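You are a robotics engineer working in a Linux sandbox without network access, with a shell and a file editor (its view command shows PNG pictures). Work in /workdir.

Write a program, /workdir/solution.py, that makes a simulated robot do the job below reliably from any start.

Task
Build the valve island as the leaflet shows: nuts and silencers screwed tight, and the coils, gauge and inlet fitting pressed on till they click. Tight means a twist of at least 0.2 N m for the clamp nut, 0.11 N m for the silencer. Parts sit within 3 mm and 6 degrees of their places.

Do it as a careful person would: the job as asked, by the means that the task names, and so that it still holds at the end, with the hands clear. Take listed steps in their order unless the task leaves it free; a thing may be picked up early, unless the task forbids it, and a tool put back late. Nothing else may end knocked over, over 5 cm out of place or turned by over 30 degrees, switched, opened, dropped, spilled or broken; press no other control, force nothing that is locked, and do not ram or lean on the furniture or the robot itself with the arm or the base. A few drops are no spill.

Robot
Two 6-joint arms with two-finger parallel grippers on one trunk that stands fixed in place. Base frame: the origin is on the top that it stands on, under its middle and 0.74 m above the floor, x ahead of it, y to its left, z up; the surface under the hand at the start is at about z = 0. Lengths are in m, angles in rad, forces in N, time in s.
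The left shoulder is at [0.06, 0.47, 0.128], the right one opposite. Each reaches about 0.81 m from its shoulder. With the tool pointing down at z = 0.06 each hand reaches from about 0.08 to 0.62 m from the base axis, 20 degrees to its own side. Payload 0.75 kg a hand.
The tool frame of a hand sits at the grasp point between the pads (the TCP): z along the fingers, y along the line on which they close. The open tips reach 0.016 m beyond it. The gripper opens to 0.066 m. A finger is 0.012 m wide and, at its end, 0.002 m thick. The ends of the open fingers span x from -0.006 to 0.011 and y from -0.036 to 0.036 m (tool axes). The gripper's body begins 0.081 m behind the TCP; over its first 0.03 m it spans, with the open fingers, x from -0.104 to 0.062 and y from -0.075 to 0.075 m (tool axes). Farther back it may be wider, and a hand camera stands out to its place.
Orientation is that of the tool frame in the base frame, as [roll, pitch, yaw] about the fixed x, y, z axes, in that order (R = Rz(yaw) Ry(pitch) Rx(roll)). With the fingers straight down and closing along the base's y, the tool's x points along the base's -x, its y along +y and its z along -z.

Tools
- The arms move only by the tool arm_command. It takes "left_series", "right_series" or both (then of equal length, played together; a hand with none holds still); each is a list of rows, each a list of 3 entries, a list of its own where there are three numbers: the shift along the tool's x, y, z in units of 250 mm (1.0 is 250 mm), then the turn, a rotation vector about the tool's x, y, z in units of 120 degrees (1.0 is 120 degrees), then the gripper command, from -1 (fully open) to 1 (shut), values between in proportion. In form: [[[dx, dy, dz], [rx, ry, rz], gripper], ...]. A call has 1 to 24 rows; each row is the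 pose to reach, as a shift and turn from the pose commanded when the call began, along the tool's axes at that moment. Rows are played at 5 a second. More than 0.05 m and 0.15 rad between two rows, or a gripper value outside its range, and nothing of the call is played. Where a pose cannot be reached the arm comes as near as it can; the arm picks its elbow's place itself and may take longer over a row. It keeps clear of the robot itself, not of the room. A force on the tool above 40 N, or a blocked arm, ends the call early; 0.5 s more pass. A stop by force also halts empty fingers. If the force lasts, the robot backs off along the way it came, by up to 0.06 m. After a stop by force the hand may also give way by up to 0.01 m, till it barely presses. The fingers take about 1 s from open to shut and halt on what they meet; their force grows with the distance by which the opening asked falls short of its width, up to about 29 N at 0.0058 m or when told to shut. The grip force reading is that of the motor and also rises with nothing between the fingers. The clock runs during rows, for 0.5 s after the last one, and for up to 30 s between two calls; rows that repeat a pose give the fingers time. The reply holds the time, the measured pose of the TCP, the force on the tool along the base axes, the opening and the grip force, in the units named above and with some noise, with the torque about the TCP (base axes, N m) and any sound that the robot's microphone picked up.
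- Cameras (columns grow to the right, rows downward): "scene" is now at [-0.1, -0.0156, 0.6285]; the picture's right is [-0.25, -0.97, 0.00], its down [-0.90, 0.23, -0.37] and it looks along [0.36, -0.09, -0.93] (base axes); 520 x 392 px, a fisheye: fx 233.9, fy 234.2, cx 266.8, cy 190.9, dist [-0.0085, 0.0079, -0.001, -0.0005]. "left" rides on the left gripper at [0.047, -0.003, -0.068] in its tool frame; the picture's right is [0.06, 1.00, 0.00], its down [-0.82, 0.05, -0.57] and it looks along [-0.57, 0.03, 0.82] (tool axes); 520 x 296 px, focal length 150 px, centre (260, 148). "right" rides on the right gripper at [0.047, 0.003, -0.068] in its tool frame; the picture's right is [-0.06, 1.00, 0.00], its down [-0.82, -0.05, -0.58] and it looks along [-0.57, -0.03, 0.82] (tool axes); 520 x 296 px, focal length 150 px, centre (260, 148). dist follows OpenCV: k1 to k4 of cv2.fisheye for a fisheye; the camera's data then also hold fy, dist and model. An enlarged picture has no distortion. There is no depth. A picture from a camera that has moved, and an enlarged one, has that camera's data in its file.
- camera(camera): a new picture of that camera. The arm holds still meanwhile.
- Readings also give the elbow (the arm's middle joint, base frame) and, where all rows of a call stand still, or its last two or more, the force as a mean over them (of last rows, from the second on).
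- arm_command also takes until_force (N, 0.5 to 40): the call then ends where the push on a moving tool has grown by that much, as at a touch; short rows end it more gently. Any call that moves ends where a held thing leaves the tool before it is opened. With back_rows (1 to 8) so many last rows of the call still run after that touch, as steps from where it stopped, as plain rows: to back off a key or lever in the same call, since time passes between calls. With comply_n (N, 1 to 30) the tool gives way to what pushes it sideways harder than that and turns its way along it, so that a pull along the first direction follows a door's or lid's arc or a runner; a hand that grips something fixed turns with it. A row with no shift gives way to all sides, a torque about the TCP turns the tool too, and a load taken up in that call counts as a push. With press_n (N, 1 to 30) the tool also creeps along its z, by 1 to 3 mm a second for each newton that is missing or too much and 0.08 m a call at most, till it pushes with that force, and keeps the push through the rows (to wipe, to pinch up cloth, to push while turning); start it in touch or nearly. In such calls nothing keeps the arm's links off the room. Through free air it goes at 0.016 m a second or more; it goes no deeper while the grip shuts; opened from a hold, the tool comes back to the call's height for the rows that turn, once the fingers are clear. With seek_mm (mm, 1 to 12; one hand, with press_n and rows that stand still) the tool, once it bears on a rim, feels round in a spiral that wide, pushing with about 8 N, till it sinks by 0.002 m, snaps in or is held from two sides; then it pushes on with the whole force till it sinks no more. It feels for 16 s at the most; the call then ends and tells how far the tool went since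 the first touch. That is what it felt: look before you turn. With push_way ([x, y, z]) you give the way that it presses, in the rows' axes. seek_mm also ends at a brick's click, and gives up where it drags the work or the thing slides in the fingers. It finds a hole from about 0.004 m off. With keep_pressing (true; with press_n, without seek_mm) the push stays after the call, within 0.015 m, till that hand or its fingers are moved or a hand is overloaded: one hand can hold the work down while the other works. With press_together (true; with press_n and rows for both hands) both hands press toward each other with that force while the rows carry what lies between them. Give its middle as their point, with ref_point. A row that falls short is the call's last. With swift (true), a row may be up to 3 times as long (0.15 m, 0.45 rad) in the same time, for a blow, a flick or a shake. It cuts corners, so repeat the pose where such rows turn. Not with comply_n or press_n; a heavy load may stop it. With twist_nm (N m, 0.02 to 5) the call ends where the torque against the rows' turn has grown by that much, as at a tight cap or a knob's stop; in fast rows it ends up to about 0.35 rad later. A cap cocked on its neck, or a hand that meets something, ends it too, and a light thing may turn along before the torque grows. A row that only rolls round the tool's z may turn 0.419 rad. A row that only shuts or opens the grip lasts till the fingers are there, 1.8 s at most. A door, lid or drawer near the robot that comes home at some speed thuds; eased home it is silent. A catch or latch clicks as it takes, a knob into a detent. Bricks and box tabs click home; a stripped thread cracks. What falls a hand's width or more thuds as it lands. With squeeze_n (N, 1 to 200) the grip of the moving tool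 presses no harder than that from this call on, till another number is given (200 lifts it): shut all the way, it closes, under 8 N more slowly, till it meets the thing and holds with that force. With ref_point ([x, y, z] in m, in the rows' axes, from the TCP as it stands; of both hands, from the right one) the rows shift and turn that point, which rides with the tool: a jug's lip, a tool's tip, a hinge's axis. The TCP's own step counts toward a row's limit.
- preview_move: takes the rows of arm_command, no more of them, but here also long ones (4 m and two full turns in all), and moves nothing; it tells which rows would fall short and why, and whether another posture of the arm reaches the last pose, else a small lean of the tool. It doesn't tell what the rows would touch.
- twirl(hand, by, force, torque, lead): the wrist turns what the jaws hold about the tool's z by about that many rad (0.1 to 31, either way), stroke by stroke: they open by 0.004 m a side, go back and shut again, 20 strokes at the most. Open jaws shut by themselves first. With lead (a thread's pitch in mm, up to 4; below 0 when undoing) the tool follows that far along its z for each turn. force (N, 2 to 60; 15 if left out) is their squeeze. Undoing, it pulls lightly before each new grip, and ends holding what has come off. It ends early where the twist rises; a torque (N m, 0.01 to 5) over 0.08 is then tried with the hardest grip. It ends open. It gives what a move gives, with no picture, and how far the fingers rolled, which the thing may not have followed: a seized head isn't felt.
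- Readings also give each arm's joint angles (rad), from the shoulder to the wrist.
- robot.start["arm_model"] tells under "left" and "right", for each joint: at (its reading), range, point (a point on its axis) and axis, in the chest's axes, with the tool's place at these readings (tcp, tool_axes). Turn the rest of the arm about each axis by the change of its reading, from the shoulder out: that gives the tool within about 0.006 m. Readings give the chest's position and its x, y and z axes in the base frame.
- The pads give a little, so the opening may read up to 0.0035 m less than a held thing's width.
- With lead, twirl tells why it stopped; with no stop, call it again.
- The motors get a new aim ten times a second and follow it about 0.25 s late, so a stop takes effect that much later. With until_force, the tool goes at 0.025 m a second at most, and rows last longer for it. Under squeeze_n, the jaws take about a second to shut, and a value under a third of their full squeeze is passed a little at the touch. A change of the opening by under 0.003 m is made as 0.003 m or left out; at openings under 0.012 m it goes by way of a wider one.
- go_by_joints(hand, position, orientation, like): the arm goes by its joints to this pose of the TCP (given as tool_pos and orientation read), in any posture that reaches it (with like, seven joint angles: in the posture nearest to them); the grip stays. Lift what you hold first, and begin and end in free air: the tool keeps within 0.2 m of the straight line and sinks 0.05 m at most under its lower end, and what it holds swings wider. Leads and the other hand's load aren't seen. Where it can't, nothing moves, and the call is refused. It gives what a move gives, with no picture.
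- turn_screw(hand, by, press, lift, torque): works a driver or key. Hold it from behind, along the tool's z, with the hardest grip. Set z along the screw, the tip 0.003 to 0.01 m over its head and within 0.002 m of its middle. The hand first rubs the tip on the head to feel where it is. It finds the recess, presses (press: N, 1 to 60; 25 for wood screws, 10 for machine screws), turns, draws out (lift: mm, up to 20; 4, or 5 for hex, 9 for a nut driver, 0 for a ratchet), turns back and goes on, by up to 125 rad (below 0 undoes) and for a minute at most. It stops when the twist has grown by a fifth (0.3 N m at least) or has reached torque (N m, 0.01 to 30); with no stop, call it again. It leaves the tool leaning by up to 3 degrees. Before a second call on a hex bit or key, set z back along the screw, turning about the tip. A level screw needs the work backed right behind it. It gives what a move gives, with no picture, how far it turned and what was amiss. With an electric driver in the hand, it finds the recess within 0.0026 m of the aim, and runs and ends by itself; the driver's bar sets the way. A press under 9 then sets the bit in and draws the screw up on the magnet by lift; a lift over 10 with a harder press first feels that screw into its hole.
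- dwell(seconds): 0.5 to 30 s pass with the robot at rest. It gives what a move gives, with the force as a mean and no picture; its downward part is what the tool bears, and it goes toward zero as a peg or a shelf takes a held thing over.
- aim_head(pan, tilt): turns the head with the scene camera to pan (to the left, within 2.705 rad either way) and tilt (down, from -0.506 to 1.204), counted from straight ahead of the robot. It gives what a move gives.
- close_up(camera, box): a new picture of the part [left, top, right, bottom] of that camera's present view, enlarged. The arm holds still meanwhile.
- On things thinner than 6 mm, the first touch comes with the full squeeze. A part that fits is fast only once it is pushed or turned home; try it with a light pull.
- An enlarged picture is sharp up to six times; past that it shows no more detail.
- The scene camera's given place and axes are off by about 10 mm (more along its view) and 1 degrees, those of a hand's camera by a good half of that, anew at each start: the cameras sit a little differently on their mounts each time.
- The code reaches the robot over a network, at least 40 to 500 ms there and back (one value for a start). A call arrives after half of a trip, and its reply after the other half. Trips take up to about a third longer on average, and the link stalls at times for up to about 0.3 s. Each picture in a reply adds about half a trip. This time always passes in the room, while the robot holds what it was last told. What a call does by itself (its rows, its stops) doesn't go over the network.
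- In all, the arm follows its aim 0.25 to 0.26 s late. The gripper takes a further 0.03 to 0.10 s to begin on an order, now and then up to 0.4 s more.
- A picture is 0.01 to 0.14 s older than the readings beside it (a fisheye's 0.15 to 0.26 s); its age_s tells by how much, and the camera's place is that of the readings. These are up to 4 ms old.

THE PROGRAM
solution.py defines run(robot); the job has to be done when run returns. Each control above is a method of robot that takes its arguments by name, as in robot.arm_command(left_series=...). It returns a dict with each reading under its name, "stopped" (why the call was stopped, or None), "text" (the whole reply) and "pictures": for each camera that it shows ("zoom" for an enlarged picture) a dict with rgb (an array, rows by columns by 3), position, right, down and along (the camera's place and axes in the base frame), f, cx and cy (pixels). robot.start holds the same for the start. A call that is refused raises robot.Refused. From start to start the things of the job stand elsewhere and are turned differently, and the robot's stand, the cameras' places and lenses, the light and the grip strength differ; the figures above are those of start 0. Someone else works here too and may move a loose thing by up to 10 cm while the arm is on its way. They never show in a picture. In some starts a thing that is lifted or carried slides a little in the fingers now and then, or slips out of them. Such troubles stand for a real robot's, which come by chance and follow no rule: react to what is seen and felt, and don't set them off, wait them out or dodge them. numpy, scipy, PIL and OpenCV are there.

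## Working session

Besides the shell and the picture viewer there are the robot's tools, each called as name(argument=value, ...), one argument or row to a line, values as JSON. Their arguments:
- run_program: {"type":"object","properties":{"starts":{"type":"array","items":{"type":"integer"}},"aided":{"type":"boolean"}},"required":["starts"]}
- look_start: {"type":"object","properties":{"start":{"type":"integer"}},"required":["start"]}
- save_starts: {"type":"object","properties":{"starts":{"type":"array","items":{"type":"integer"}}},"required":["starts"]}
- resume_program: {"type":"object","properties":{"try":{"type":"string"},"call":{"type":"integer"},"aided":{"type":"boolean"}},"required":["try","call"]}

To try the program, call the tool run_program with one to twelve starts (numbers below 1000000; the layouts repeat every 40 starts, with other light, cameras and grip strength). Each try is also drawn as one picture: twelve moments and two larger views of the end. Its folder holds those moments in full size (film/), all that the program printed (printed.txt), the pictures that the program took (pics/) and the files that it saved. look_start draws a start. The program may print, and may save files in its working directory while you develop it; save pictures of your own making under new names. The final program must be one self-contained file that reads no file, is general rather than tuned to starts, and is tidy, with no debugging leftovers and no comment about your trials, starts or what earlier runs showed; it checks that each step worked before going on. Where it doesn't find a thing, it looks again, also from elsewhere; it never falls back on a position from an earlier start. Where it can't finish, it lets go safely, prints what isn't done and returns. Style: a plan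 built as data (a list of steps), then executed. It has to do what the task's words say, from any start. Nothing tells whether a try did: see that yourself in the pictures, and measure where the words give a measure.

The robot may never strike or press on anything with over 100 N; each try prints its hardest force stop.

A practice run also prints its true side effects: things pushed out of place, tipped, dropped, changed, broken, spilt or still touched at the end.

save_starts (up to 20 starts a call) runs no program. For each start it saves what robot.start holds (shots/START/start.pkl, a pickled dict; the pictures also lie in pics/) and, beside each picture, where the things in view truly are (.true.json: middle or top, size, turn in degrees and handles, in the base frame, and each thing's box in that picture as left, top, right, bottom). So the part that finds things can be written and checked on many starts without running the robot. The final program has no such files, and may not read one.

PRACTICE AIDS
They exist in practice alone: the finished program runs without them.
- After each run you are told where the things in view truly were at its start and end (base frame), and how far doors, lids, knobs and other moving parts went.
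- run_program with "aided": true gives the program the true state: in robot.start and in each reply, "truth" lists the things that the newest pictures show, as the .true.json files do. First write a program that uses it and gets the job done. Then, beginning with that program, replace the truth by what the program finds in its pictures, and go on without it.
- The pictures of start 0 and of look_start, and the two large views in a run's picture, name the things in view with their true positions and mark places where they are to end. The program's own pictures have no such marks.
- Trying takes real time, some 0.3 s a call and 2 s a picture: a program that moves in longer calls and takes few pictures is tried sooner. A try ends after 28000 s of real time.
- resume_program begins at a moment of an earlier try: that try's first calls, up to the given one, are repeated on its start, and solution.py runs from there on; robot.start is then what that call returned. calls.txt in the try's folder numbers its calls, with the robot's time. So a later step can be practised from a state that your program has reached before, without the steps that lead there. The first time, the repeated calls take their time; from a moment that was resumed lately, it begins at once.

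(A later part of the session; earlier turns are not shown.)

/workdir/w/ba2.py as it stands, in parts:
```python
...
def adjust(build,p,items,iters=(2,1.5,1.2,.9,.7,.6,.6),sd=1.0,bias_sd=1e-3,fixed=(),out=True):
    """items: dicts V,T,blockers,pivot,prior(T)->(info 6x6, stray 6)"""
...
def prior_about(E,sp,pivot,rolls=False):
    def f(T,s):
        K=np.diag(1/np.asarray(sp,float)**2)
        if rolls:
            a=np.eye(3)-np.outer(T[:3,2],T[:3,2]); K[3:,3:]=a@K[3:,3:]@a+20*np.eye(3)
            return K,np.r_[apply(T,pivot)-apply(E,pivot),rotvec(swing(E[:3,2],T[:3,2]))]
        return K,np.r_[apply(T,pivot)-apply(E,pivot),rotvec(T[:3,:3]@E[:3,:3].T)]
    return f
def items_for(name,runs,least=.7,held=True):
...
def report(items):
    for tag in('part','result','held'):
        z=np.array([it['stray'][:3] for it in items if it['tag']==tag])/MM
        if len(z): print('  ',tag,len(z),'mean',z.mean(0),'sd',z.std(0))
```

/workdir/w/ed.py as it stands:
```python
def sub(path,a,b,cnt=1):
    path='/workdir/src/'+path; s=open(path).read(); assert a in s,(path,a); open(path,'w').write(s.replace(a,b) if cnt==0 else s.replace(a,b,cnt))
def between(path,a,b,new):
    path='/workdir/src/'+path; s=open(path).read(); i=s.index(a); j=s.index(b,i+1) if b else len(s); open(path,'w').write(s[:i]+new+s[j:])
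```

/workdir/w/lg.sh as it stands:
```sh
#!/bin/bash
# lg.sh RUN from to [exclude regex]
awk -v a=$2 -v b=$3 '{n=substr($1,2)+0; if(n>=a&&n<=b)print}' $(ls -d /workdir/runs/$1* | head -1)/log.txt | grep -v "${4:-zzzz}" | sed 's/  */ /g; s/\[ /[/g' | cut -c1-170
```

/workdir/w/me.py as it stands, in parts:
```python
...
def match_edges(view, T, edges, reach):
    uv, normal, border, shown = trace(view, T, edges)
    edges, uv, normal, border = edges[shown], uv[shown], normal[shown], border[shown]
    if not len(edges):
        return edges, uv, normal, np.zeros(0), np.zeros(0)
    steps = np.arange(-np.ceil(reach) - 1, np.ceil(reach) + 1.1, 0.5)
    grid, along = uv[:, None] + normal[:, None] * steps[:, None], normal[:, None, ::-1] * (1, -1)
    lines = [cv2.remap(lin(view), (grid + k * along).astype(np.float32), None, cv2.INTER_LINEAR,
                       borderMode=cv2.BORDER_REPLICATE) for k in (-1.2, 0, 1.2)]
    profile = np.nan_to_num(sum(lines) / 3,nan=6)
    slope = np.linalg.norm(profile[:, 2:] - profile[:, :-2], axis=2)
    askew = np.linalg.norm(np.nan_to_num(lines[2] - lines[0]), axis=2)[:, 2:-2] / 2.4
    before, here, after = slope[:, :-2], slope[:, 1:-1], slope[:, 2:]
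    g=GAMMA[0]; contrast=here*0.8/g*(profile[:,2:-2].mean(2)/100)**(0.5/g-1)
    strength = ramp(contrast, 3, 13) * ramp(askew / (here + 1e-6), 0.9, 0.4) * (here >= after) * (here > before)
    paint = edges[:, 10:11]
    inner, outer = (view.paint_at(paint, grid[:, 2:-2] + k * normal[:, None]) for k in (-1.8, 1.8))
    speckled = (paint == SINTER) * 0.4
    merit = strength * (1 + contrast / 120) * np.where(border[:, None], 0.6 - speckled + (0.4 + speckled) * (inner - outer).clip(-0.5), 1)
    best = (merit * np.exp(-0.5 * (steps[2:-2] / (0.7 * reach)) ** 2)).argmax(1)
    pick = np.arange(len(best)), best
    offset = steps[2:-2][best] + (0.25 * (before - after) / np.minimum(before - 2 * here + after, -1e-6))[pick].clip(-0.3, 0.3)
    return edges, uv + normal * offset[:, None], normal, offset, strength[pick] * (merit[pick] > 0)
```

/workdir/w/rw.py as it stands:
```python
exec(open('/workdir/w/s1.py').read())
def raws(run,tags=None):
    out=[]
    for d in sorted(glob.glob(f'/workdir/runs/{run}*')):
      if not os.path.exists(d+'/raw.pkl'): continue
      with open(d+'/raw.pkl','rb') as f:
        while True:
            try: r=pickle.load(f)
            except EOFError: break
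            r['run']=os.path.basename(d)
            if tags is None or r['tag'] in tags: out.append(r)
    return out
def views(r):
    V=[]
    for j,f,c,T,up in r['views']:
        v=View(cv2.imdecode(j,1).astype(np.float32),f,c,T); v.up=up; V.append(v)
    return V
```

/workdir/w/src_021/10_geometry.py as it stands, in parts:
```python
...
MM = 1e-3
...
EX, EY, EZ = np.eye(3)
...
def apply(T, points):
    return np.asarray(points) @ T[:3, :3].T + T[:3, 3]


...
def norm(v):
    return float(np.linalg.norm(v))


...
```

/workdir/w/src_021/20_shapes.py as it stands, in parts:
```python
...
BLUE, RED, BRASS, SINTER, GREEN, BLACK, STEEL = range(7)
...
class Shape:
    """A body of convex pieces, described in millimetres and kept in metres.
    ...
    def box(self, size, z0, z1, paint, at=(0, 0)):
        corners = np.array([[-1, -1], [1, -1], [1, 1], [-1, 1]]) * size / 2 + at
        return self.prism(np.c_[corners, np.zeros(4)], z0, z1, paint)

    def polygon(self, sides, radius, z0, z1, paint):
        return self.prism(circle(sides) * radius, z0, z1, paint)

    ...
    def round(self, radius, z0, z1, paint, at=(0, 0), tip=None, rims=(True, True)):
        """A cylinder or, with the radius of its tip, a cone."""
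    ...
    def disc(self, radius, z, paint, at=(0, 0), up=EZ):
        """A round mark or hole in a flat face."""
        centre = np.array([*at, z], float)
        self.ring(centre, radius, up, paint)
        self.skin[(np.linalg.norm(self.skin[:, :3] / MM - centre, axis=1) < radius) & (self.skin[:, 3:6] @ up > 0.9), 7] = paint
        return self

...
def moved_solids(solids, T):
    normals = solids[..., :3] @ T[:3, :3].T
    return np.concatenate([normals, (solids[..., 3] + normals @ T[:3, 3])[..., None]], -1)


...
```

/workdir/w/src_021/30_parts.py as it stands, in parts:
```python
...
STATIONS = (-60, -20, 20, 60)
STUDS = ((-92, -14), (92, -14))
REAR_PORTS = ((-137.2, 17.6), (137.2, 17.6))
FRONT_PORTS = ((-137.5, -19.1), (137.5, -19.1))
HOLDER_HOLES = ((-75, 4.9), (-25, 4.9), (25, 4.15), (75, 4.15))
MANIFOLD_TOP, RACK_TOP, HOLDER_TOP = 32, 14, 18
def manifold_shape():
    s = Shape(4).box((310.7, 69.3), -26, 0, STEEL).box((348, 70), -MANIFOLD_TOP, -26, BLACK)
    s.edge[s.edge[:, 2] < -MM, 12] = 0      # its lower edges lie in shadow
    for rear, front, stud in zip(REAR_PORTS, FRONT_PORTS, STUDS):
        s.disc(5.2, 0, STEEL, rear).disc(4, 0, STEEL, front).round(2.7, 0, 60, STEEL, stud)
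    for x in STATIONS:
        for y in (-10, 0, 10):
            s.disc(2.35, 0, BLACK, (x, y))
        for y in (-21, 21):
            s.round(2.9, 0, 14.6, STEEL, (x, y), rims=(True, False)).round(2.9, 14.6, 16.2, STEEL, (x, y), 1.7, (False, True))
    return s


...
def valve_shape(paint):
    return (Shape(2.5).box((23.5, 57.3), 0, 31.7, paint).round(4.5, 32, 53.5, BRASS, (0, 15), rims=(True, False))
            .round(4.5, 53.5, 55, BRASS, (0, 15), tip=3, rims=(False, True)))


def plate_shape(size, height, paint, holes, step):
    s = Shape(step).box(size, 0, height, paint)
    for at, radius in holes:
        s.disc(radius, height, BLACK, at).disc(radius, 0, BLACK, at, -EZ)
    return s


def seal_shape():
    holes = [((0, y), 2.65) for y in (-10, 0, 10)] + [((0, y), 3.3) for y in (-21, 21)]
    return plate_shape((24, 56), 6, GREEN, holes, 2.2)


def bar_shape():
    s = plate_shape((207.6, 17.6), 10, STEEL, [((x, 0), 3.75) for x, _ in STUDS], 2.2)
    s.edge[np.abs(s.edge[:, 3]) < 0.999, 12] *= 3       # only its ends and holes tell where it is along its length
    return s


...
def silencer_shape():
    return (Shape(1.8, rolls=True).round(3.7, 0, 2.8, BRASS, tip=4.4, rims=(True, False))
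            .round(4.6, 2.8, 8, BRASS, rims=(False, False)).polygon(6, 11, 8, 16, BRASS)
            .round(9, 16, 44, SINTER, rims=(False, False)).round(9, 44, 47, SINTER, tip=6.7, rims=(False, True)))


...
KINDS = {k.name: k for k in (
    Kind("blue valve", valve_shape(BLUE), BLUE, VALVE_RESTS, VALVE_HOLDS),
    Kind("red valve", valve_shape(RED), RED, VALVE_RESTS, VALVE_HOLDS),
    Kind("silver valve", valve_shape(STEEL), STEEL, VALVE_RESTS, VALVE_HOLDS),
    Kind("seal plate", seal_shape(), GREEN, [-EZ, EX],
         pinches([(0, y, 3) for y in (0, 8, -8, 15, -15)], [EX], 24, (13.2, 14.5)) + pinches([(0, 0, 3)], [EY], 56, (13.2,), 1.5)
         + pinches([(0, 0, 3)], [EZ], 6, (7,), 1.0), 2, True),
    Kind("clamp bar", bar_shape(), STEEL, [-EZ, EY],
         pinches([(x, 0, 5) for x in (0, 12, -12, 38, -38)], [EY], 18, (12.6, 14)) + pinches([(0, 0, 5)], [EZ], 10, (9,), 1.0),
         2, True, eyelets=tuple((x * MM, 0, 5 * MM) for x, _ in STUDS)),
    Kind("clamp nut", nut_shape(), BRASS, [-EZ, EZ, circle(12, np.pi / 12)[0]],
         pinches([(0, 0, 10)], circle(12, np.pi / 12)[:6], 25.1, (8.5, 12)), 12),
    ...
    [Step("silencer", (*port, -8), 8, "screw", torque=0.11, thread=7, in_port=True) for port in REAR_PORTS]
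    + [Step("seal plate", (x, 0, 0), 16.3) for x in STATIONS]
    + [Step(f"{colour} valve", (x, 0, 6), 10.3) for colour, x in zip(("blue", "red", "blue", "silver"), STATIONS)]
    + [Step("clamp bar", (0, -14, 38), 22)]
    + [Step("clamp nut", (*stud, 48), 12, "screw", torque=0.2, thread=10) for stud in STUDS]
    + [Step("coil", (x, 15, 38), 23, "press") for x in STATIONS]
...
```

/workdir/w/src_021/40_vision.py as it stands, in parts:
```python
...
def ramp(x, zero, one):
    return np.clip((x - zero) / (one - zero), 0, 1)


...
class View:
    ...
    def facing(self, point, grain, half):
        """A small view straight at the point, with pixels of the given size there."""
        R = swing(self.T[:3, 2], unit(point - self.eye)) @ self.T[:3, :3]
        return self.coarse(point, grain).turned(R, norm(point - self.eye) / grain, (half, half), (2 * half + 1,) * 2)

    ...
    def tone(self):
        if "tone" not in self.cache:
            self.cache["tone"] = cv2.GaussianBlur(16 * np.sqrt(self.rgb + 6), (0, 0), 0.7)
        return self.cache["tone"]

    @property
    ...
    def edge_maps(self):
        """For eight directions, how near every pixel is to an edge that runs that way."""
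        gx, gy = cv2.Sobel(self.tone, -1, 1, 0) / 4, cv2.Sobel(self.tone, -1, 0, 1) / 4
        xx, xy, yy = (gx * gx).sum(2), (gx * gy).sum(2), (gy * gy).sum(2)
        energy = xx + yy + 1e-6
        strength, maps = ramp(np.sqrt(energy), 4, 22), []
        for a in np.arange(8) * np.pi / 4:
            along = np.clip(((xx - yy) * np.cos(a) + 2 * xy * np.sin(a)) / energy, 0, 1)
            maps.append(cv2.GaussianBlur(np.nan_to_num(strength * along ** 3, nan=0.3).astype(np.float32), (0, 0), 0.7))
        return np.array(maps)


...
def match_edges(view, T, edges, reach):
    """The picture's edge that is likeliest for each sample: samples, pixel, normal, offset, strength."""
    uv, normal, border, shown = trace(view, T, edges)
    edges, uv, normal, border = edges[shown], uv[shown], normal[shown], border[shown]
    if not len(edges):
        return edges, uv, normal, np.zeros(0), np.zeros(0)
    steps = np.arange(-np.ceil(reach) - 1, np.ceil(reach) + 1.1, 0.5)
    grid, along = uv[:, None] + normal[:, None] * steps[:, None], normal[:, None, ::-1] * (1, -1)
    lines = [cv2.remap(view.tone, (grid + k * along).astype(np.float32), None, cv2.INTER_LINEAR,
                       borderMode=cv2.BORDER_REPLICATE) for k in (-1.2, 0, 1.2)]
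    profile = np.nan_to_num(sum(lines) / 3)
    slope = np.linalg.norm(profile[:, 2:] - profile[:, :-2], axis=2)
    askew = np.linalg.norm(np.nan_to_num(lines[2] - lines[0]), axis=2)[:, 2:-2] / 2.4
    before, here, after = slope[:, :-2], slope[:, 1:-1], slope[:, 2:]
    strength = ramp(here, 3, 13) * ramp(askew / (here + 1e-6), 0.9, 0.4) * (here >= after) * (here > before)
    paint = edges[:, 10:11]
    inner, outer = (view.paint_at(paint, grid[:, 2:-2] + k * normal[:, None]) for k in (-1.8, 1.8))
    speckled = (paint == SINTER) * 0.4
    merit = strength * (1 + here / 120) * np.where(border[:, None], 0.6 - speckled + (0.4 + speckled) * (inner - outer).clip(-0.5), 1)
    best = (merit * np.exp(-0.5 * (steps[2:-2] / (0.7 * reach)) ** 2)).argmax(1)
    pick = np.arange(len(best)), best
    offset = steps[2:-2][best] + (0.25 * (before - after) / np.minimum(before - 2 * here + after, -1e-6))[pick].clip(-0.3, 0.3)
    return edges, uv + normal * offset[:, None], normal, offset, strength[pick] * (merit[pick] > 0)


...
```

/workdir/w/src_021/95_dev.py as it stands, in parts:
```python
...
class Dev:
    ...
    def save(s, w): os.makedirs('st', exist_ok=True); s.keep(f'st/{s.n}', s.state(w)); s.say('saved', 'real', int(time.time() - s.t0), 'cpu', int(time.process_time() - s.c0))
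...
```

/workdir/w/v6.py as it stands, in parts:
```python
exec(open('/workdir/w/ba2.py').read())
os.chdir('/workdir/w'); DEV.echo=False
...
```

```bash
cd /workdir; export OMP_NUM_THREADS=1 OPENBLAS_NUM_THREADS=1; python3 - <<'E'
exec(open('/workdir/w/ed.py').read())
f='src/40_vision.py'
sub(f,'''            self.cache["tone"] = cv2.GaussianBlur(16 * np.sqrt(self.rgb + 6), (0, 0), 0.7)
        return self.cache["tone"]
''','''            self.cache["tone"] = cv2.GaussianBlur(self.rgb + 6, (0, 0), 0.7)
        return self.cache["tone"]
''')
sub(f,'''        gx, gy = cv2.Sobel(self.tone, -1, 1, 0) / 4, cv2.Sobel(self.tone, -1, 0, 1) / 4
''','''        gx, gy = (cv2.Sobel(4 * np.sqrt(self.tone), -1, k, 1 - k) for k in (1, 0))
''')
sub(f,'profile = np.nan_to_num(sum(lines) / 3)','profile = np.nan_to_num(sum(lines) / 3, nan=6)')
sub(f,'''    strength = ramp(here, 3, 13) *''','''    contrast = 8 * here / np.sqrt(profile[:, 2:-2].mean(2))
    strength = ramp(contrast, 3, 13) *''')
sub(f,'(1 + here / 120)','(1 + contrast / 120)')
f='src/30_parts.py'
sub(f,'''.round(3.7, 0, 2.8, BRASS, tip=4.4, rims=(True, False))
            .round(4.6, 2.8, 8, BRASS, rims=(False, False))''','''.round(3.95, 0, 2.8, BRASS, rims=(True, False))
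            .round(4.6, 2.8, 8, BRASS, rims=(False, False))''')
sub(f,'.round(9, 16, 44, SINTER, rims=(False, False)).round(9, 44, 47, SINTER, tip=6.7,','.round(8.9, 16, 44, SINTER, rims=(False, False)).round(8.9, 44, 47.1, SINTER, tip=6.9,')
sub(f,'.box((23.5, 57.3), 0, 31.7, paint).round(4.5, 32, 53.5, BRASS','.box((23.5, 57), 0, 31.9, paint).round(4.4, 32, 53.4, BRASS')
sub(f,'.round(4.5, 53.5, 55, BRASS','.round(4.4, 53.4, 55, BRASS')
sub(f,'[((0, y), 3.3) for','[((0, y), 3.4) for')
sub(f,'[((0, y), 2.65) for','[((0, y), 2.7) for')
E
./b.sh >/dev/null; cat w/lib.py | head; cat > w/t2.py <<'E'
exec(open('/workdir/w/ba2.py').read())
def man(p):
    s = Shape(4).box((p['L'], p['W']), -26, 0, STEEL).box((p['bl'], p['bw']), -MANIFOLD_TOP, -p['bz'], BLACK)
    s.edge[s.edge[:, 2] < -MM, 12] = 0
    for k in(-1,1):
        s.disc(p['rr'], 0, STEEL, (k*p['rx'],p['ry'])).disc(p['fr'], 0, STEEL, (k*p['fx'],p['fy'])).round(p['sr'], 0, p['sh'], STEEL, (k*p['sx'],p['sy']))
    for x in STATIONS:
        for y in (-10, 0, 10): s.disc(p['dr'], 0, BLACK, (x, y))
        for y in (-21, 21): s.round(p['pr'], 0, p['ph'], STEEL, (x, y), rims=(True, False)).round(p['pr'], p['ph'], p['pt'], STEEL, (x, y), p['ptr'], (False, True))
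    return s
I=[]
for r in raws('02',['study','island']):
    if r['edges']<.75: continue
    B=[r['blockers'].astype(float)]+[moved_solids(KINDS[n].shape.solid,r['T']@T) for n,T in r['installed']]
    I.append(dict(V=views(r),T=r['T'],blockers=np.concatenate(B),pivot=np.zeros(3),tag=r['tag'],prior=prior_about(r['T'],[.01]*3+[.03]*3,np.zeros(3))))
print(len(I)); I=I[::2]
p=adjust(man,dict(L=310.7,W=69.3,bl=348,bw=70,bz=26,rr=5.2,rx=137.2,ry=17.6,fr=4,fx=137.5,fy=-19.1,sr=2.7,sh=60,sx=92,sy=-14,dr=2.35,pr=2.9,ph=14.6,pt=16.2,ptr=1.7),I,bias_sd=1)
E
cat > w/t3.py <<'E'
exec(open('/workdir/w/ba2.py').read())
def valve(paint): return lambda p: (Shape(2.5).box((p['w'],p['l']),p['z0'],p['h'],paint).round(p['r'],32,p['zc'],BRASS,(0,p['y']),rims=(True,False)).round(p['r'],p['zc'],p['top'],BRASS,(0,p['y']),tip=p['rt'],rims=(False,True)))
for n,c in(('red valve',RED),('silver valve',STEEL)):
    I=items_for(n,['02'],.7); p=adjust(valve(c),dict(w=24,l=58,z0=0,h=32,r=4.5,y=15,zc=53.5,top=55,rt=3),I,fixed=('z0',)); report(I)
I=items_for('clamp bar',['02'],.6); p=adjust(lambda p: plate_shape((p['l'],p['w']),p['h'],STEEL,[((k*p['x'],0),p['r']) for k in(-1,1)],2.2),dict(l=207.6,w=17.6,h=10,x=92,r=3.75),I,fixed=('x',)); report(I)
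I=items_for('clamp nut',['02'],.65); p=adjust(lambda p:(Shape().round(p['r'],0,p['z'],BRASS,rims=(True,False)).polygon(12,p['R'],p['z'],p['h'],BRASS).disc(p['ri'],p['h'],BLACK).disc(p['ri'],0,BLACK,up=-EZ)),dict(r=8,z=5,R=13,h=15,ri=3.25),I); report(I)
E
python3 w/t2.py > w/o1.txt 2>&1 & python3 w/t3.py > w/o2.txt 2>&1; wait; cat w/o1.txt w/o2.txt
```

```text
import glob
for _f in sorted(glob.glob('/workdir/src/[1-9]*.py'))+['/workdir/w/dbg.py']: exec(compile(open(_f).read(),_f,'exec'))
283
142 views; L 310.7->311.29(0.11) W 69.3->69.28(0.03) bl 348->348.00(1.00) bw 70->70.00(1.00) bz 26->26.00(1.00) rr 5.2->5.23(0.04) rx 137.2->137.41(0.07) ry 17.6->17.77(0.05) fr 4->4.63(0.01) fx 137.5->137.97(0.05) fy -19.1->-19.01(0.03) sr 2.7->2.77(0.01) sh 60->60.76(0.09) sx 92->91.94(0.04) sy -14->-14.04(0.02) dr 2.35->2.49(0.01) pr 2.9->2.87(0.01) ph 14.6->15.18(0.32) pt 16.2->17.22(0.09) ptr 1.7->2.21(0.04) bias -0.08
10 views; w 24->23.61(0.07) l 58->57.16(0.18) z0 0->-0.00(0.00) h 32->32.47(0.23) r 4.5->4.51(0.03) y 15->15.00(0.11) zc 53.5->53.50(1.00) top 55->55.35(0.30) rt 3->3.01(0.03) bias -0.0
   part 2 mean [ 0.01  0.07 -2.21] sd [0.02 0.06 1.28]
   result 2 mean [0.06 0.08 0.12] sd [0.08 0.23 0.61]
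   held 6 mean [-0.28  0.02  0.77] sd [0.14 0.02 0.05]
11 views; w 24->23.19(0.08) l 58->56.92(0.17) z0 0->-0.00(0.00) h 32->32.02(0.15) r 4.5->4.42(0.03) y 15->14.90(0.07) zc 53.5->53.04(0.38) top 55->54.68(0.15) rt 3->2.92(0.04) bias -0.0
   part 3 mean [-0.26 -0.01 -1.76] sd [0.07 0.24 1.88]
   result 2 mean [ 0.13 -0.04  0.12] sd [0.05 0.29 0.03]
   held 6 mean [ 0.33 -0.04 -0.28] sd [0.02 0.01 0.1 ]
16 views; l 207.6->207.42(0.09) w 17.6->17.74(0.03) h 10->9.63(0.37) x 92->92.00(0.00) r 3.75->3.67(0.02) bias 0.0
   part 3 mean [-0.12  0.01 -2.69] sd [0.14 0.09 0.29]
   result 1 mean [-0.85 -0.72  0.33] sd [0. 0. 0.]
   held 12 mean [ 0.29  0.01 -0.39] sd [0.86 0.05 0.83]
39 views; r 8->8.00(1.00) z 5->4.92(0.71) R 13->13.07(0.12) h 15->15.04(0.66) ri 3.25->3.25(0.04) bias -0.0
   part 3 mean [0.16 0.2  0.12] sd [0.15 0.15 0.82]
   held 36 mean [-0.31  0.01  0.4 ] sd [0.09 0.01 0.08]Traceback (most recent call last):
  File "<stdin>", line 3, in <module>
  File "<string>", line 2, in sub
FileNotFoundError: [Errno 2] No such file or directory: '/workdir/src/src/40_vision.py'
```

```bash
cd /workdir; export OMP_NUM_THREADS=1 OPENBLAS_NUM_THREADS=1; python3 - <<'E'
exec(open('/workdir/w/ed.py').read())
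f='40_vision.py'
sub(f,'''cv2.GaussianBlur(16 * np.sqrt(self.rgb + 6), (0, 0), 0.7)''','''cv2.GaussianBlur(self.rgb + 6, (0, 0), 0.7)''')
sub(f,'''        gx, gy = cv2.Sobel(self.tone, -1, 1, 0) / 4, cv2.Sobel(self.tone, -1, 0, 1) / 4
''','''        gx, gy = (cv2.Sobel(4 * np.sqrt(self.tone), -1, k, 1 - k) for k in (1, 0))
''')
sub(f,'profile = np.nan_to_num(sum(lines) / 3)','profile = np.nan_to_num(sum(lines) / 3, nan=6)')
sub(f,'''    strength = ramp(here, 3, 13) *''','''    contrast = 8 * here / np.sqrt(profile[:, 2:-2].mean(2))
    strength = ramp(contrast, 3, 13) *''')
sub(f,'(1 + here / 120)','(1 + contrast / 120)')
f='30_parts.py'
sub(f,'''.round(3.7, 0, 2.8, BRASS, tip=4.4, rims=(True, False))''','''.round(3.95, 0, 2.8, BRASS, rims=(True, False))''')
sub(f,'.round(9, 16, 44, SINTER, rims=(False, False)).round(9, 44, 47, SINTER, tip=6.7,','.round(8.9, 16, 44, SINTER, rims=(False, False)).round(8.9, 44, 47.1, SINTER, tip=6.9,')
sub(f,'.box((23.5, 57.3), 0, 31.7, paint).round(4.5, 32, 53.5, BRASS','.box((23.5, 57), 0, 31.9, paint).round(4.4, 32, 53.4, BRASS')
sub(f,'.round(4.5, 53.5, 55, BRASS','.round(4.4, 53.4, 55, BRASS')
sub(f,'[((0, y), 3.3) for','[((0, y), 3.4) for')
sub(f,'[((0, y), 2.65) for','[((0, y), 2.7) for')
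E
./b.sh >/dev/null; python3 - <<'E'
s=open('/workdir/w/t2.py').read()
s=s.replace("p['rr'], 0, STEEL","p['rr'], p['rz'], STEEL").replace("p['fr'], 0, STEEL","p['fr'], p['fz'], STEEL").replace("p['dr'], 0, BLACK","p['dr'], p['dz'], BLACK").replace("rr=5.2,rx=137.2,ry=17.6,fr=4,fx=137.5,fy=-19.1","rz=0,fz=0,dz=0,rr=5.3,rx=138,ry=18,fr=4.6,fx=138,fy=-19").replace("ph=14.6,pt=16.2,ptr=1.7","ph=15,pt=17,ptr=2.1").replace("sh=60","sh=60.7").replace("L=310.7","L=311.3")
open('/workdir/w/t2.py','w').write(s)
E
python3 w/t2.py > w/o1.txt 2>&1 & python3 w/t3.py > w/o2.txt 2>&1; wait; cat w/o1.txt w/o2.txt | grep -v held
cat > w/t1.py <<'E'
exec(open('/workdir/w/rw.py').read())
ims=[]
for run,n in(('021_start7',83),('021_start7',94),('021_start3',64),('021_start29',77)):
  r=[r for r in raws(run,['island']) if r['n']==n][0]; v=views(r)[0]
  for P in (REAR_PORTS,FRONT_PORTS):
    pts=apply(r['T'],np.c_[np.array(P)*MM,[0,0]]); p=pts[np.argmin(np.linalg.norm(pts-v.eye,axis=1))]
    f=v.facing(p,0.05*MM,170); ims.append(np.nan_to_num(f.rgb).clip(0,255).astype(np.uint8))
Image.fromarray(np.vstack([np.hstack(ims[0::2]),np.hstack(ims[1::2])])).save('/workdir/w/c.png')
E
python3 w/t1.py
```

```text
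283
142 views; L 311.3->311.29(0.10) W 69.3->69.17(0.03) bl 348->348.00(1.00) bw 70->70.00(1.00) bz 26->26.00(1.00) rz 0->-0.15(0.05) fz 0->-0.02(0.05) dz 0->0.19(0.04) rr 5.3->5.31(0.04) rx 138->137.61(0.07) ry 18->17.80(0.05) fr 4.6->4.70(0.01) fx 138->138.02(0.05) fy -19->-18.99(0.03) sr 2.7->2.80(0.01) sh 60.7->60.87(0.09) sx 92->91.94(0.03) sy -14->-14.02(0.02) dr 2.35->2.54(0.01) pr 2.9->2.90(0.01) ph 15->16.20(0.29) pt 17->18.02(0.08) ptr 2.1->2.22(0.04) bias -0.06
10 views; w 24->23.63(0.07) l 58->57.24(0.18) z0 0->-0.00(0.00) h 32->32.16(0.16) r 4.5->4.53(0.03) y 15->14.93(0.10) zc 53.5->53.50(1.00) top 55->54.86(0.19) rt 3->3.02(0.03) bias 0.0
   part 2 mean [ 0.   -0.02 -2.32] sd [0.06 0.01 0.84]
   result 2 mean [0.02 0.06 0.16] sd [0.18 0.22 0.43]
11 views; w 24->23.16(0.08) l 58->56.89(0.18) z0 0->-0.00(0.00) h 32->31.97(0.15) r 4.5->4.45(0.03) y 15->14.91(0.08) zc 53.5->53.05(0.38) top 55->54.71(0.15) rt 3->2.94(0.04) bias -0.0
   part 3 mean [-0.25 -0.02 -1.83] sd [0.07 0.23 1.85]
   result 2 mean [ 0.11 -0.05  0.12] sd [0.05 0.29 0.09]
16 views; l 207.6->207.34(0.09) w 17.6->17.73(0.03) h 10->9.60(0.36) x 92->92.00(0.00) r 3.75->3.69(0.02) bias 0.0
   part 3 mean [-0.09  0.08 -2.98] sd [0.14 0.08 0.35]
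   result 1 mean [-0.85 -0.69  0.37] sd [0. 0. 0.]
39 views; r 8->8.00(1.00) z 5->4.93(0.71) R 13->13.07(0.12) h 15->15.05(0.66) ri 3.25->3.27(0.03) bias -0.0
   part 3 mean [0.13 0.21 0.12] sd [0.11 0.15 0.78]
```

View /workdir/w/c.png

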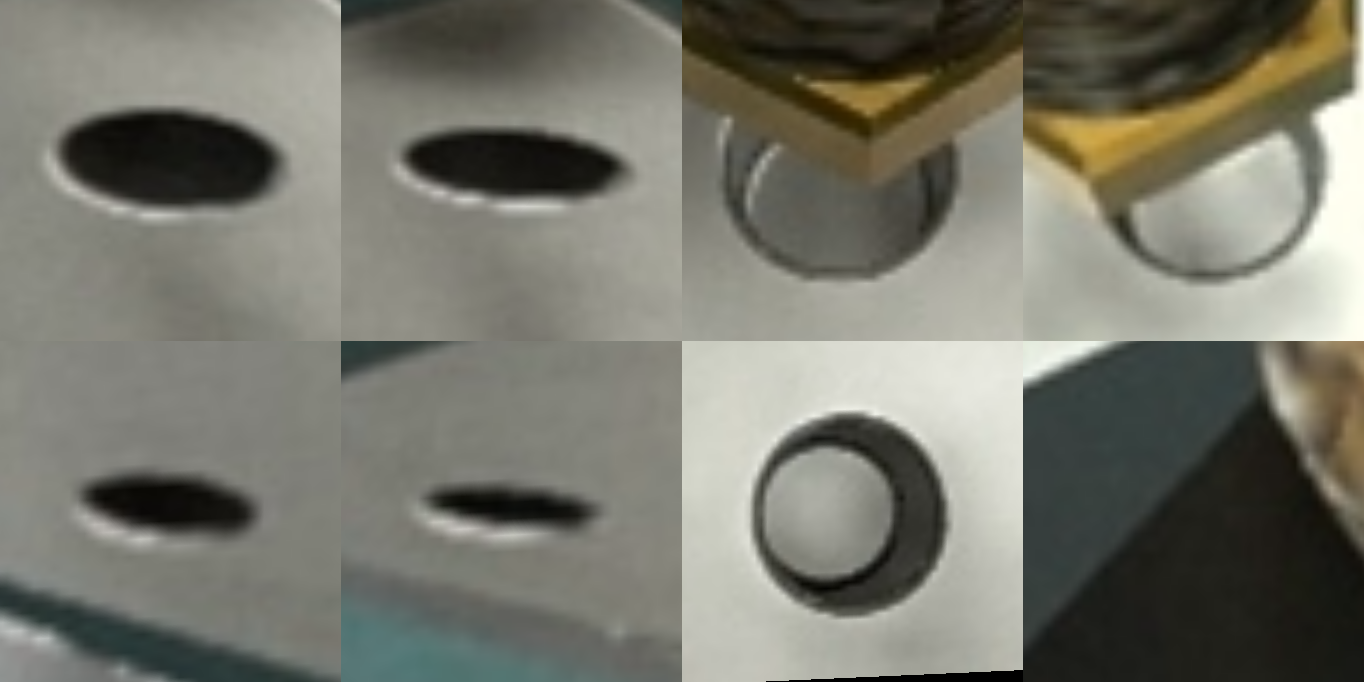

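```bash
cd /workdir; export OMP_NUM_THREADS=1 OPENBLAS_NUM_THREADS=1; python3 - <<'E'
exec(open('/workdir/w/ed.py').read())
f='30_parts.py'
sub(f,'((-137.2, 17.6), (137.2, 17.6))','((-138, 18), (138, 18))')
sub(f,'((-137.5, -19.1), (137.5, -19.1))','((-138, -19), (138, -19))')
sub(f,'(310.7, 69.3)','(311.4, 69.3)')
sub(f,'s.disc(5.2, 0, STEEL, rear).disc(4, 0, STEEL, front).round(2.7, 0, 60, STEEL, stud)','s.disc(5.5, 0, STEEL, rear).disc(4.7, 0, STEEL, front).round(2.8, 0, 61, STEEL, stud)')
sub(f,'s.disc(2.35, 0','s.disc(2.5, 0')
sub(f,'s.round(2.9, 0, 14.6, STEEL, (x, y), rims=(True, False)).round(2.9, 14.6, 16.2, STEEL, (x, y), 1.7, (False, True))','s.round(2.9, 0, 16.5, STEEL, (x, y), rims=(True, False)).round(2.9, 16.5, 18, STEEL, (x, y), 2.2, (False, True))')
sub(f,'(x, 0, 0), 16.3)','(x, 0, 0), 18)'); sub(f,'(x, 0, 6), 10.3)','(x, 0, 6), 12)'); sub(f,'(0, -14, 38), 22)','(0, -14, 38), 23)'); sub(f,'(*stud, 48), 12,','(*stud, 48), 13,')
sub(f,'(207.6, 17.6)','(207.4, 17.7)')
s=open('/workdir/w/t2.py').read().replace("ph=15,pt=17,ptr=2.1","ph=16.5,pt=18.2,ptr=2.2").replace("sh=60.7","sh=61.3").replace("rr=5.3","rr=5.7").replace("I[::2]","I[1::2]")
open('/workdir/w/t2.py','w').write(s)
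E
python3 w/t2.py; w/lg.sh 021_start3 548 740 "saved|survey|island|back|held |settled" | sed 's/> arm_command//; s/cost.*slant/slant/' | cut -c1-135 | head -90
```

```text
283
141 views; L 311.3->311.17(0.09) W 69.3->69.09(0.03) bl 348->348.00(1.00) bw 70->70.00(1.00) bz 26->26.00(1.00) rz 0->-0.08(0.05) fz 0->-0.05(0.05) dz 0->0.14(0.04) rr 5.7->5.29(0.04) rx 138->137.53(0.07) ry 18->17.86(0.05) fr 4.6->4.67(0.01) fx 138->137.97(0.04) fy -19->-19.03(0.03) sr 2.7->2.81(0.01) sh 61.3->61.03(0.11) sx 92->91.94(0.03) sy -14->-14.03(0.02) dr 2.35->2.54(0.01) pr 2.9->2.91(0.01) ph 16.5->16.52(0.26) pt 18.2->18.78(0.07) ptr 2.2->1.78(0.02) bias -0.07
[548 1136s] eyelet [144. 144. 153. 163. 164. 281. 209. 180. 172.] [-12. -12. -7. -3. -2. 3. 7. 11. 11.]
[548 1136s] part clamp bar 0.71 [0.08 0.26 -0.55] low 67.88
[548 1136s] RESULT clamp bar 0.71 [1.19 -0.79 0.32 0.79 1.05 -0.05]
[548 1136s] saved real 817 cpu 81
[548 1136s] STEP 11 clamp nut
[548 1136s] hop clamp nut right slant 15.0 checked 37 [257.46 -172.55 0.03 0.19 -0.1 9.26] -> [200. 40. -0. 0. 0. 90.]
[552 1148s] part clamp nut 0.83 [-2.77 2.71 0.26] low 0.23
[552 1148s] hop clamp nut right slant 15.0 checked 26 [254.73 -169.85 0.06 0.03 -0.4 7.16] -> [200. 40. -0. 0. 0. 90.]
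[555 1154s] at grasp [-0.9 1.04 -0.37 0.06 0.11 0.13]
[556 1155s] gripped 24.8 25.1 32.2
[559 1162s] held 0.9 [1.02 -0. -0.47] [-0.14 0.44 -0.3 ]
[560 1164s] lowered to -2.5 [2.19 -1.08 1.56 -0.36 -0.49 -0.12] [0.3, 2.3, 9.9]
[561 1165s] lowered to -2.5 [2.61 -1.08 1.56 -0.37 -0.55 -0.12] [-0.4, 0.1, 9.1]
[562 1166s] lowered to -2.5 [2.61 -1.08 1.56 -0.37 -0.55 -0.12] [0.4, 1.8, 7.8]
[564 1171s] hop clamp nut right slant 0.0 checked 2 [201.08 42.61 1.56 0.14 -0.72 89.88] -> [296.33 -58.3 79.95 0. 0. 179.98]
[566 1174s] part clamp nut 0.85 [1.03 -0.06 0.66] low 2.07
[566 1174s] hop clamp nut right slant 0.0 checked 2 [202.13 42.61 1.62 0.35 -1.16 90.06] -> [296.33 -58.3 79.95 0. 0. 179.98]
[569 1180s] at grasp [0.86 -0.25 3.1 0.05 0.29 -0.13]
[570 1181s] gripped 24.8 25.1 31.8
[573 1188s] held 0.92 [0.15 -0.02 0.44] [0.08 0.54 0.11]
[573 1188s] island 0.78 971.05 [0.78 0.34 0.78] [0.6 -0.29 -0.3 ]
[573 1188s] off [-0.21 1.29 27.44 0.91 -0.24 -0. ]
[575 1193s] settled 1 [0.15 -0.11 14.44 -0. -0.27 0.16]
[576 1193s] held 0.85 [0.02 -0. -0. ] [-0.01 0.18 -0.41]
[576 1193s] island 0.75 855.67 [1.02 -0.31 0.61] [0.75 0.19 -0.45]
[576 1193s] off [-1.53 -0.37 14.5 0.17 0.47 0. ]
[577 1195s] settled 1 [-0.42 0.12 14.35 -0.1 -0.18 0.13]
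[578 1196s] lowered to 7.0 [-1.21 -0.55 12.79 -0.38 0.13 0.14] [1.7, 0.8, 13.4]
[579 1196s] held 0.83 [-0.01 0.01 -0.18] [-0.19 -5.12 0.04]
[579 1196s] island 0.73 811.72 [0.74 -0.22 0.69] [0.8 0.54 -0.25]
[579 1196s] off [-2.44 -0.36 12.9 -1.56 -4.44 -0. ]
[580 1206s]  {'press_n': 8, 'seek_mm': 4} the right tool went since the first touch: [-0.0023, -0.0003, -0.0069] | stopped in row 2 (ri
[581 1207s]  {'until_force': 1} stopped in row 4 (right hand): the force on the tool changed by as much as was asked
[581 1207s] pushed 1 [0.4, -0.3, -0.8] [297.43 -58.95 102.34]
[581 1207s] FELT [1.25 -0.62 6.23 -2.23 -4.34 -0.5 ]
[582 1207s] held 0.81 [-0.58 -0.06 0.25] [-0.54 -9.91 -0.17]
[582 1207s] island 0.74 752.15 [0.91 -0.43 0.42] [0.79 0.54 -0.35]
[582 1207s] off [1.38 -0.77 6.26 -4.3 -13.64 -0. ]
[583 1210s] turned 4.55 [-0.8 0.58 21.39] j6 2.69 lag 9.03 tq -0.02 [-0.6, 1.8, 0.0] 24.8
[584 1212s] pulled 0.1 [0. 1.4 -16.7]
[588 1218s] back 4.55 [2.43 -1.49 21.18] j6 -2.69 lag -8.12 tq -0.01 [-0.7, -2.8, 0.2] 37.0
[590 1223s] turned 9.93 [-0.71 1.68 20.4 ] j6 2.69 lag 11.95 tq -0.02 [0.7, 2.7, 0.9] 23.1
[593 1228s] back 9.93 [4.04 -1.3 20.31] j6 -2.7 lag -5.31 tq -0.01 [2.0, 3.9, 2.3] 37.0
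[595 1233s] turned 15.32 [-0.71 1.89 19.41] j6 2.69 lag 9.15 tq -0.02 [-2.1, -0.8, -1.1] 23.1
[598 1238s] back 15.32 [3.34 -2.61 17.77] j6 -2.69 lag -9.9 tq 0.02 [0.5, 2.9, 0.5] 37.0
[600 1243s] turned 20.71 [-0.9 0.16 16.96] j6 2.69 lag 11.12 tq 0.01 [-3.0, 0.1, 0.6] 23.1
[603 1248s] back 20.71 [3.54 -2.71 18.28] j6 -2.69 lag -8.7 tq -0.0 [-3.3, -5.2, -0.7] 37.0
[605 1253s] turned 26.1 [-0.71 0.07 17.27] j6 2.69 lag 7.35 tq -0.02 [-1.9, -2.1, 0.8] 23.1
[608 1258s] back 26.1 [4.94 -1.62 17.7 ] j6 -2.7 lag -2.23 tq -0.01 [0.5, 0.8, 1.2] 37.3
[610 1262s] turned 31.5 [-0.64 3.22 16.75] j6 2.7 lag 6.51 tq -0.04 [-0.9, 2.7, -0.8] 24.1
[613 1268s] back 31.5 [-27.45 2.72 13.91] j6 -2.6 lag -100.11 tq 0.79 [-18.0, -15.2, 9.6] 38.3
[614 1269s]  {} stopped in row 1 (right hand): the force on the tool passed its limit at 52 N (the readings are from after the stop)
[614 1269s] SETBACK the clamp nut has slipped out of the fingers
[615 1270s]  {} stopped in row 4 (right hand): the held thing left the tool
[627 1279s] survey [] missing [] strays []
[627 1279s] hop clamp nut right slant 0.0 checked 6 [342.72 -341.35 0.14 0.68 0.75 8.71] -> [296.33 -58.3 79.95 0. 0. 89.98]
[629 1287s] part clamp nut 0.86 [0.19 -4.61 0.34] low 0.39
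[629 1287s] hop clamp nut right slant 0.0 checked 2 [342.99 -345.96 0.09 0.64 0.17 12.11] -> [296.33 -58.3 79.95 0. 0. 89.98]
[632 1293s] at grasp [-0.73 -1.66 -0.61 0.35 -0.12 -0.04]
[633 1294s] gripped 24.8 25.1 32.1
[635 1299s] held 0.76 [-0.72 0.04 -0.02] [0.54 0.85 -0.25]
[635 1299s] island 0.72 1008.41 [1.07 -0.08 0.01] [0.92 -0.23 0.04]
[635 1299s] off [1.02 -0.35 29.52 -1.5 1.12 -0. ]
[636 1302s] settled 0 [0.72 0.1 17.43 -0.28 0.18 0.27]
[637 1302s] held 0.86 [-0. 0.02 -0. ] [0.02 -0. -0.1 ]
[637 1302s] island 0.76 863.13 [0.95 -0.32 0.18] [0.84 -0.34 0.11]
[637 1302s] off [0.51 -1.69 16.93 -0.25 -0.01 0. ]
[640 1306s] settled 3 [0.86 -0.08 17.24 0.07 -0.11 -0.2 ]
[641 1308s] lowered to 7.0 [1.19 -0.21 16.99 -0.33 -0.72 0.03] [-1.3, -1.5, 19.4]
[642 1308s] held 0.86 [-0.02 -0.05 -0.31] [-1.01 0.05 0.24]
[642 1308s] island 0.77 822.66 [1.28 -0.38 0.08] [0.81 -0.5 0.04]
[642 1308s] off [0.53 -1.8 16.98 0.04 0.24 0. ]
[643 1321s]  {'press_n': 8, 'seek_mm': 4} the right tool went since the first touch: [0.0066, -0.0085, -0.0005]
[644 1322s]  {'until_force': 1} stopped in row 3 (right hand): the force on the tool changed by as much as was asked
[644 1322s] pushed 1 [-1.5, -2.0, -0.5] [303.98 -67.29 115.62]
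[644 1322s] FELT [-8.23 -6.63 16.83 0.18 0.56 0.21]
[646 1324s] held 0.78 [-0.01 0.01 -0.44] [0.22 -0.35 -0.15]
[646 1324s] island 0.72 920.31 [1.21 -0.07 -0.11] [0.79 0.07 -0.07]
[646 1324s] off [0.07 -1.4 28.36 -0.01 -0.29 -0. ]
[648 1329s] settled 1 [-0.14 -0. 17.3 0.09 0.27 0.15]
[649 1329s] held 0.87 [-0.03 -0.01 0.03] [0.21 0.19 0.34]
[649 1329s] island 0.76 823.56 [0.96 -0.49 0.01] [0.79 -0.32 0.08]
[649 1329s] off [-0.06 -2.06 16.95 0.15 0.1 0. ]
[650 1331s] settled 1 [0.23 -0.29 17.15 0.25 0.12 0.03]
[651 1332s] lowered to 7.0 [0.64 -0.45 16.66 -0.64 -0.61 -0.07] [-0.9, -2.2, 20.5]
[652 1332s] held 0.82 [-0.04 -0.02 -0.52] [-0.85 -0.23 0.28]
[652 1332s] island 0.77 805.9 [1.03 -0.34 -0.04] [0.79 -0.58 0.03]
[652 1332s] off [0.06 -2.19 16.92 0.03 0.11 0. ]
[653 1344s]  {'press_n': 8, 'seek_mm': 4} the right tool went since the first touch: [-0.0043, 0.0078, -0.0007]
[654 1345s]  {'until_force': 1} stopped in row 2 (right hand): the force on the tool changed by as much as was asked
```

```bash
cd /workdir; f(){ w/lg.sh $1 $2 $3 "saved|survey|island|back|settled|eyelet" | sed 's/> arm_command//; s/cost.*slant/slant/' | cut -c1-150; echo; }; f 021_start0 545 566 | tail -22; f 021_start3 145 151; f 021_start0 258 276;  f 021_start29 40 50; f 021_start22 55 64
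```

```text
[558 1226s] lowered to -7.0 [0.54 0.46 5.4 0.18 0.68 0.66] [-5.2, -9.4, 31.8]
[559 1226s] held 0.87 [-0.05 0.01 0.06] [-0.16 0.39 -0.05]
[559 1226s] island 0.77 1019.16 [-0.93 -0.34 -0.73] [-0.36 -0.27 0.13]
[559 1226s] off [0.54 -0.16 5.75 -0.03 0.79 0.69]
[560 1228s]  {'until_force': 14} stopped in row 3 (right hand): the force on the tool passed its limit at 47 N (the readings are from after the stop)
[560 1228s] pushed 14 [-0.8, -0.3, 2.3] [319.35 -216.17 48.02]
[561 1229s] lowered to -1.5 [0.54 0.44 5.83 -0.03 0.75 0.75] [-4.0, -6.3, 25.1]
[562 1231s] lowered to -4.0 [0.53 0.45 5.84 -0.02 0.65 0.67] [-6.1, -7.0, 26.7]
[563 1233s] lowered to -7.0 [0.53 0.52 5.72 -0.04 0.86 0.78] [-4.3, -7.9, 34.5]
[564 1233s] held 0.89 [0.02 0.04 -0.07] [-0.14 -0.15 -0.04]
[564 1233s] island 0.77 1006.78 [-0.95 -0.21 -0.5 ] [-0.36 -0.3 0.14]
[564 1233s] off [0.52 -0.14 5.72 0.26 0.91 0.81]
[564 1233s] SETBACK the seal plate does not go down to its seat
[565 1236s] SETBACK no hand can bring the seal plate to its place
[566 1238s] SETBACK no hand can bring the seal plate to its place
[566 1238s] SETBACK no hand can bring the seal plate to its place
[566 1238s] SETBACK no hand can bring the seal plate to its place
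[566 1238s] SETBACK no hand can bring the seal plate to its place
[566 1238s] SETBACK no hand can bring the seal plate to its place
[566 1238s] SETBACK no hand can bring the seal plate to its place
[566 1238s] FAILED 5 seal plate

[148 343s] part silencer 0.81 [-2.29 -10.95 -0.73] low -0.71
[148 343s] hop silencer right slant 60.0 checked 14 [217.52 -575.64 9.98 -37.01 88.66 -57.3 ] -> [327.84 -287.51 23.95 0. 0. 29.98]
[150 350s] at grasp [2. -0.81 -6.57 0.16 -0.17 -0.85]
[151 351s]  {} stopped in row 4 (right hand): the force on the tool passed its limit at 47 N (the readings are from after the stop)
[151 351s] SETBACK the right arm was stopped: stopped in row 4 (right hand): the force on the tool passed its limit at 47 N (the readings are from aft

[258 587s] island 0.86 337.93 [0.16 1.04 -0.45] [0.12 0.61 0.02]
[258 587s] part silencer 0.73 [-0.05 1.67 1.14] low 26.14
[258 587s] RESULT silencer 0.73 [-0.35 0. 2.53 0.89 -0.43 -22.64]
[258 587s] saved real 445 cpu 66
[258 587s] STEP 1 silencer
[258 587s] hop silencer right slant 90.0 checked 141 [229.8 -420.2 10.1 -94.87 9.95 -50.54] -> [66.5 -120. 9.53 -88.5 54.46 -88.5 ]
[261 596s] part silencer 0.81 [-2.59 -3.19 -0.99] low -1.21
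[261 596s] hop silencer right slant 60.0 checked 97 [227.5 -423.62 9.79 -94.25 6.04 -53.13] -> [321.86 -292.74 24.09 0. 0. 29.69]
[263 603s] part silencer 0.79 [-0.24 0.46 -0.6 ] low -0.5
[263 603s] hop silencer right slant 90.0 checked 156 [227.31 -423.2 9.95 -94.78 6.38 -52.4 ] -> [66.5 -120. 9.53 -90.73 52.38 -90.73]
[265 610s] part silencer 0.81 [0.25 -0.4 -0.71] low -0.8
[265 610s] hop silencer right slant 60.0 checked 97 [227.52 -423.56 9.8 -94.42 5.49 -53.6 ] -> [321.86 -292.74 24.09 0. 0. 29.69]
[267 616s] part silencer 0.78 [-0.34 0.22 -0.47] low -0.35
[267 616s] hop silencer right slant 90.0 checked 153 [227.13 -423.31 10. -94.99 6.73 -52.43] -> [66.5 -120. 9.53 -90.64 52.47 -90.64]
[267 616s] SETBACK no steady view of the silencer
[268 622s] hop silencer right slant 90.0 checked 138 [227.13 -423.31 10. -94.99 6.73 -52.43] -> [66.5 -120. 9.53 -90.64 52.47 -90.64]
[270 628s] part silencer 0.8 [0.33 -0.16 -1.07] low -1.17
[270 628s] hop silencer right slant 60.0 checked 97 [227.44 -423.45 9.81 -94.41 6.08 -53.33] -> [321.86 -292.74 24.09 0. 0. 29.69]
[272 634s] part silencer 0.77 [-0.61 0.28 -0.56] low -0.45
[272 634s] hop silencer right slant 90.0 checked 151 [226.87 -423.22 10. -95.03 6.35 -52.64] -> [66.5 -120. 9.53 -90.89 52.23 -90.89]
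[274 642s] part silencer 0.8 [0.7 -0.47 -0.65] low -0.79
[274 642s] hop silencer right slant 60.0 checked 97 [227.54 -423.67 9.78 -94.31 5.69 -53.63] -> [321.86 -292.74 24.09 0. 0. 29.69]
[276 648s] part silencer 0.77 [-0.38 0.55 -0.32] low -0.19
[276 648s] hop silencer right slant 90.0 checked 155 [227.18 -423.13 9.97 -94.76 7.04 -52.08] -> [66.5 -120. 9.53 -90.32 52.77 -90.32]
[276 648s] SETBACK no steady view of the silencer

[42 118s] part silencer 0.87 [1.26 -7.05 -2.28] low -2.9
[42 118s] hop silencer right slant 45.0 checked 11 [443.08 -258.6 9.47 26.56 -108.02 110.81] -> [270.62 87.2 23.85 0. 0. -0.18]
[44 124s] at grasp [-1.43 0.22 -0.72 0.02 0.01 -0.18]
[45 124s] at grasp [-1.38 0.04 -0.78 0.08 -0.39 -0.08]
[46 126s] gripped 0.0 18.0 22.1
[47 127s] SETBACK the fingers did not close on the silencer
[48 129s] hop silencer right slant 60.0 checked 56 [443.08 -258.6 9.47 26.56 -108.02 110.81] -> [270.62 87.2 23.85 0. 0. 29.82]
[50 134s] part silencer 0.29 [12.77 26.38 -1.82] low -0.8
[50 134s] SETBACK the silencer is not where it was

[60 166s] part silencer 0.8 [0.9 -0.96 -5.33] low -0.92
[60 166s] hop silencer left slant 45.0 checked 4 [139.47 59.4 14.18 -94.5 -0.13 -47. ] -> [320.03 136.64 23.74 0. 0. -75.42]
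[63 174s] at grasp [-2.92 -1.14 -2.55 0.03 -0.28 0.17]
[64 175s] at grasp [-3.26 0.89 -2.46 -0.13 -0.85 0.08]
[64 175s] SETBACK the fingers did not get down beside the silencer
```

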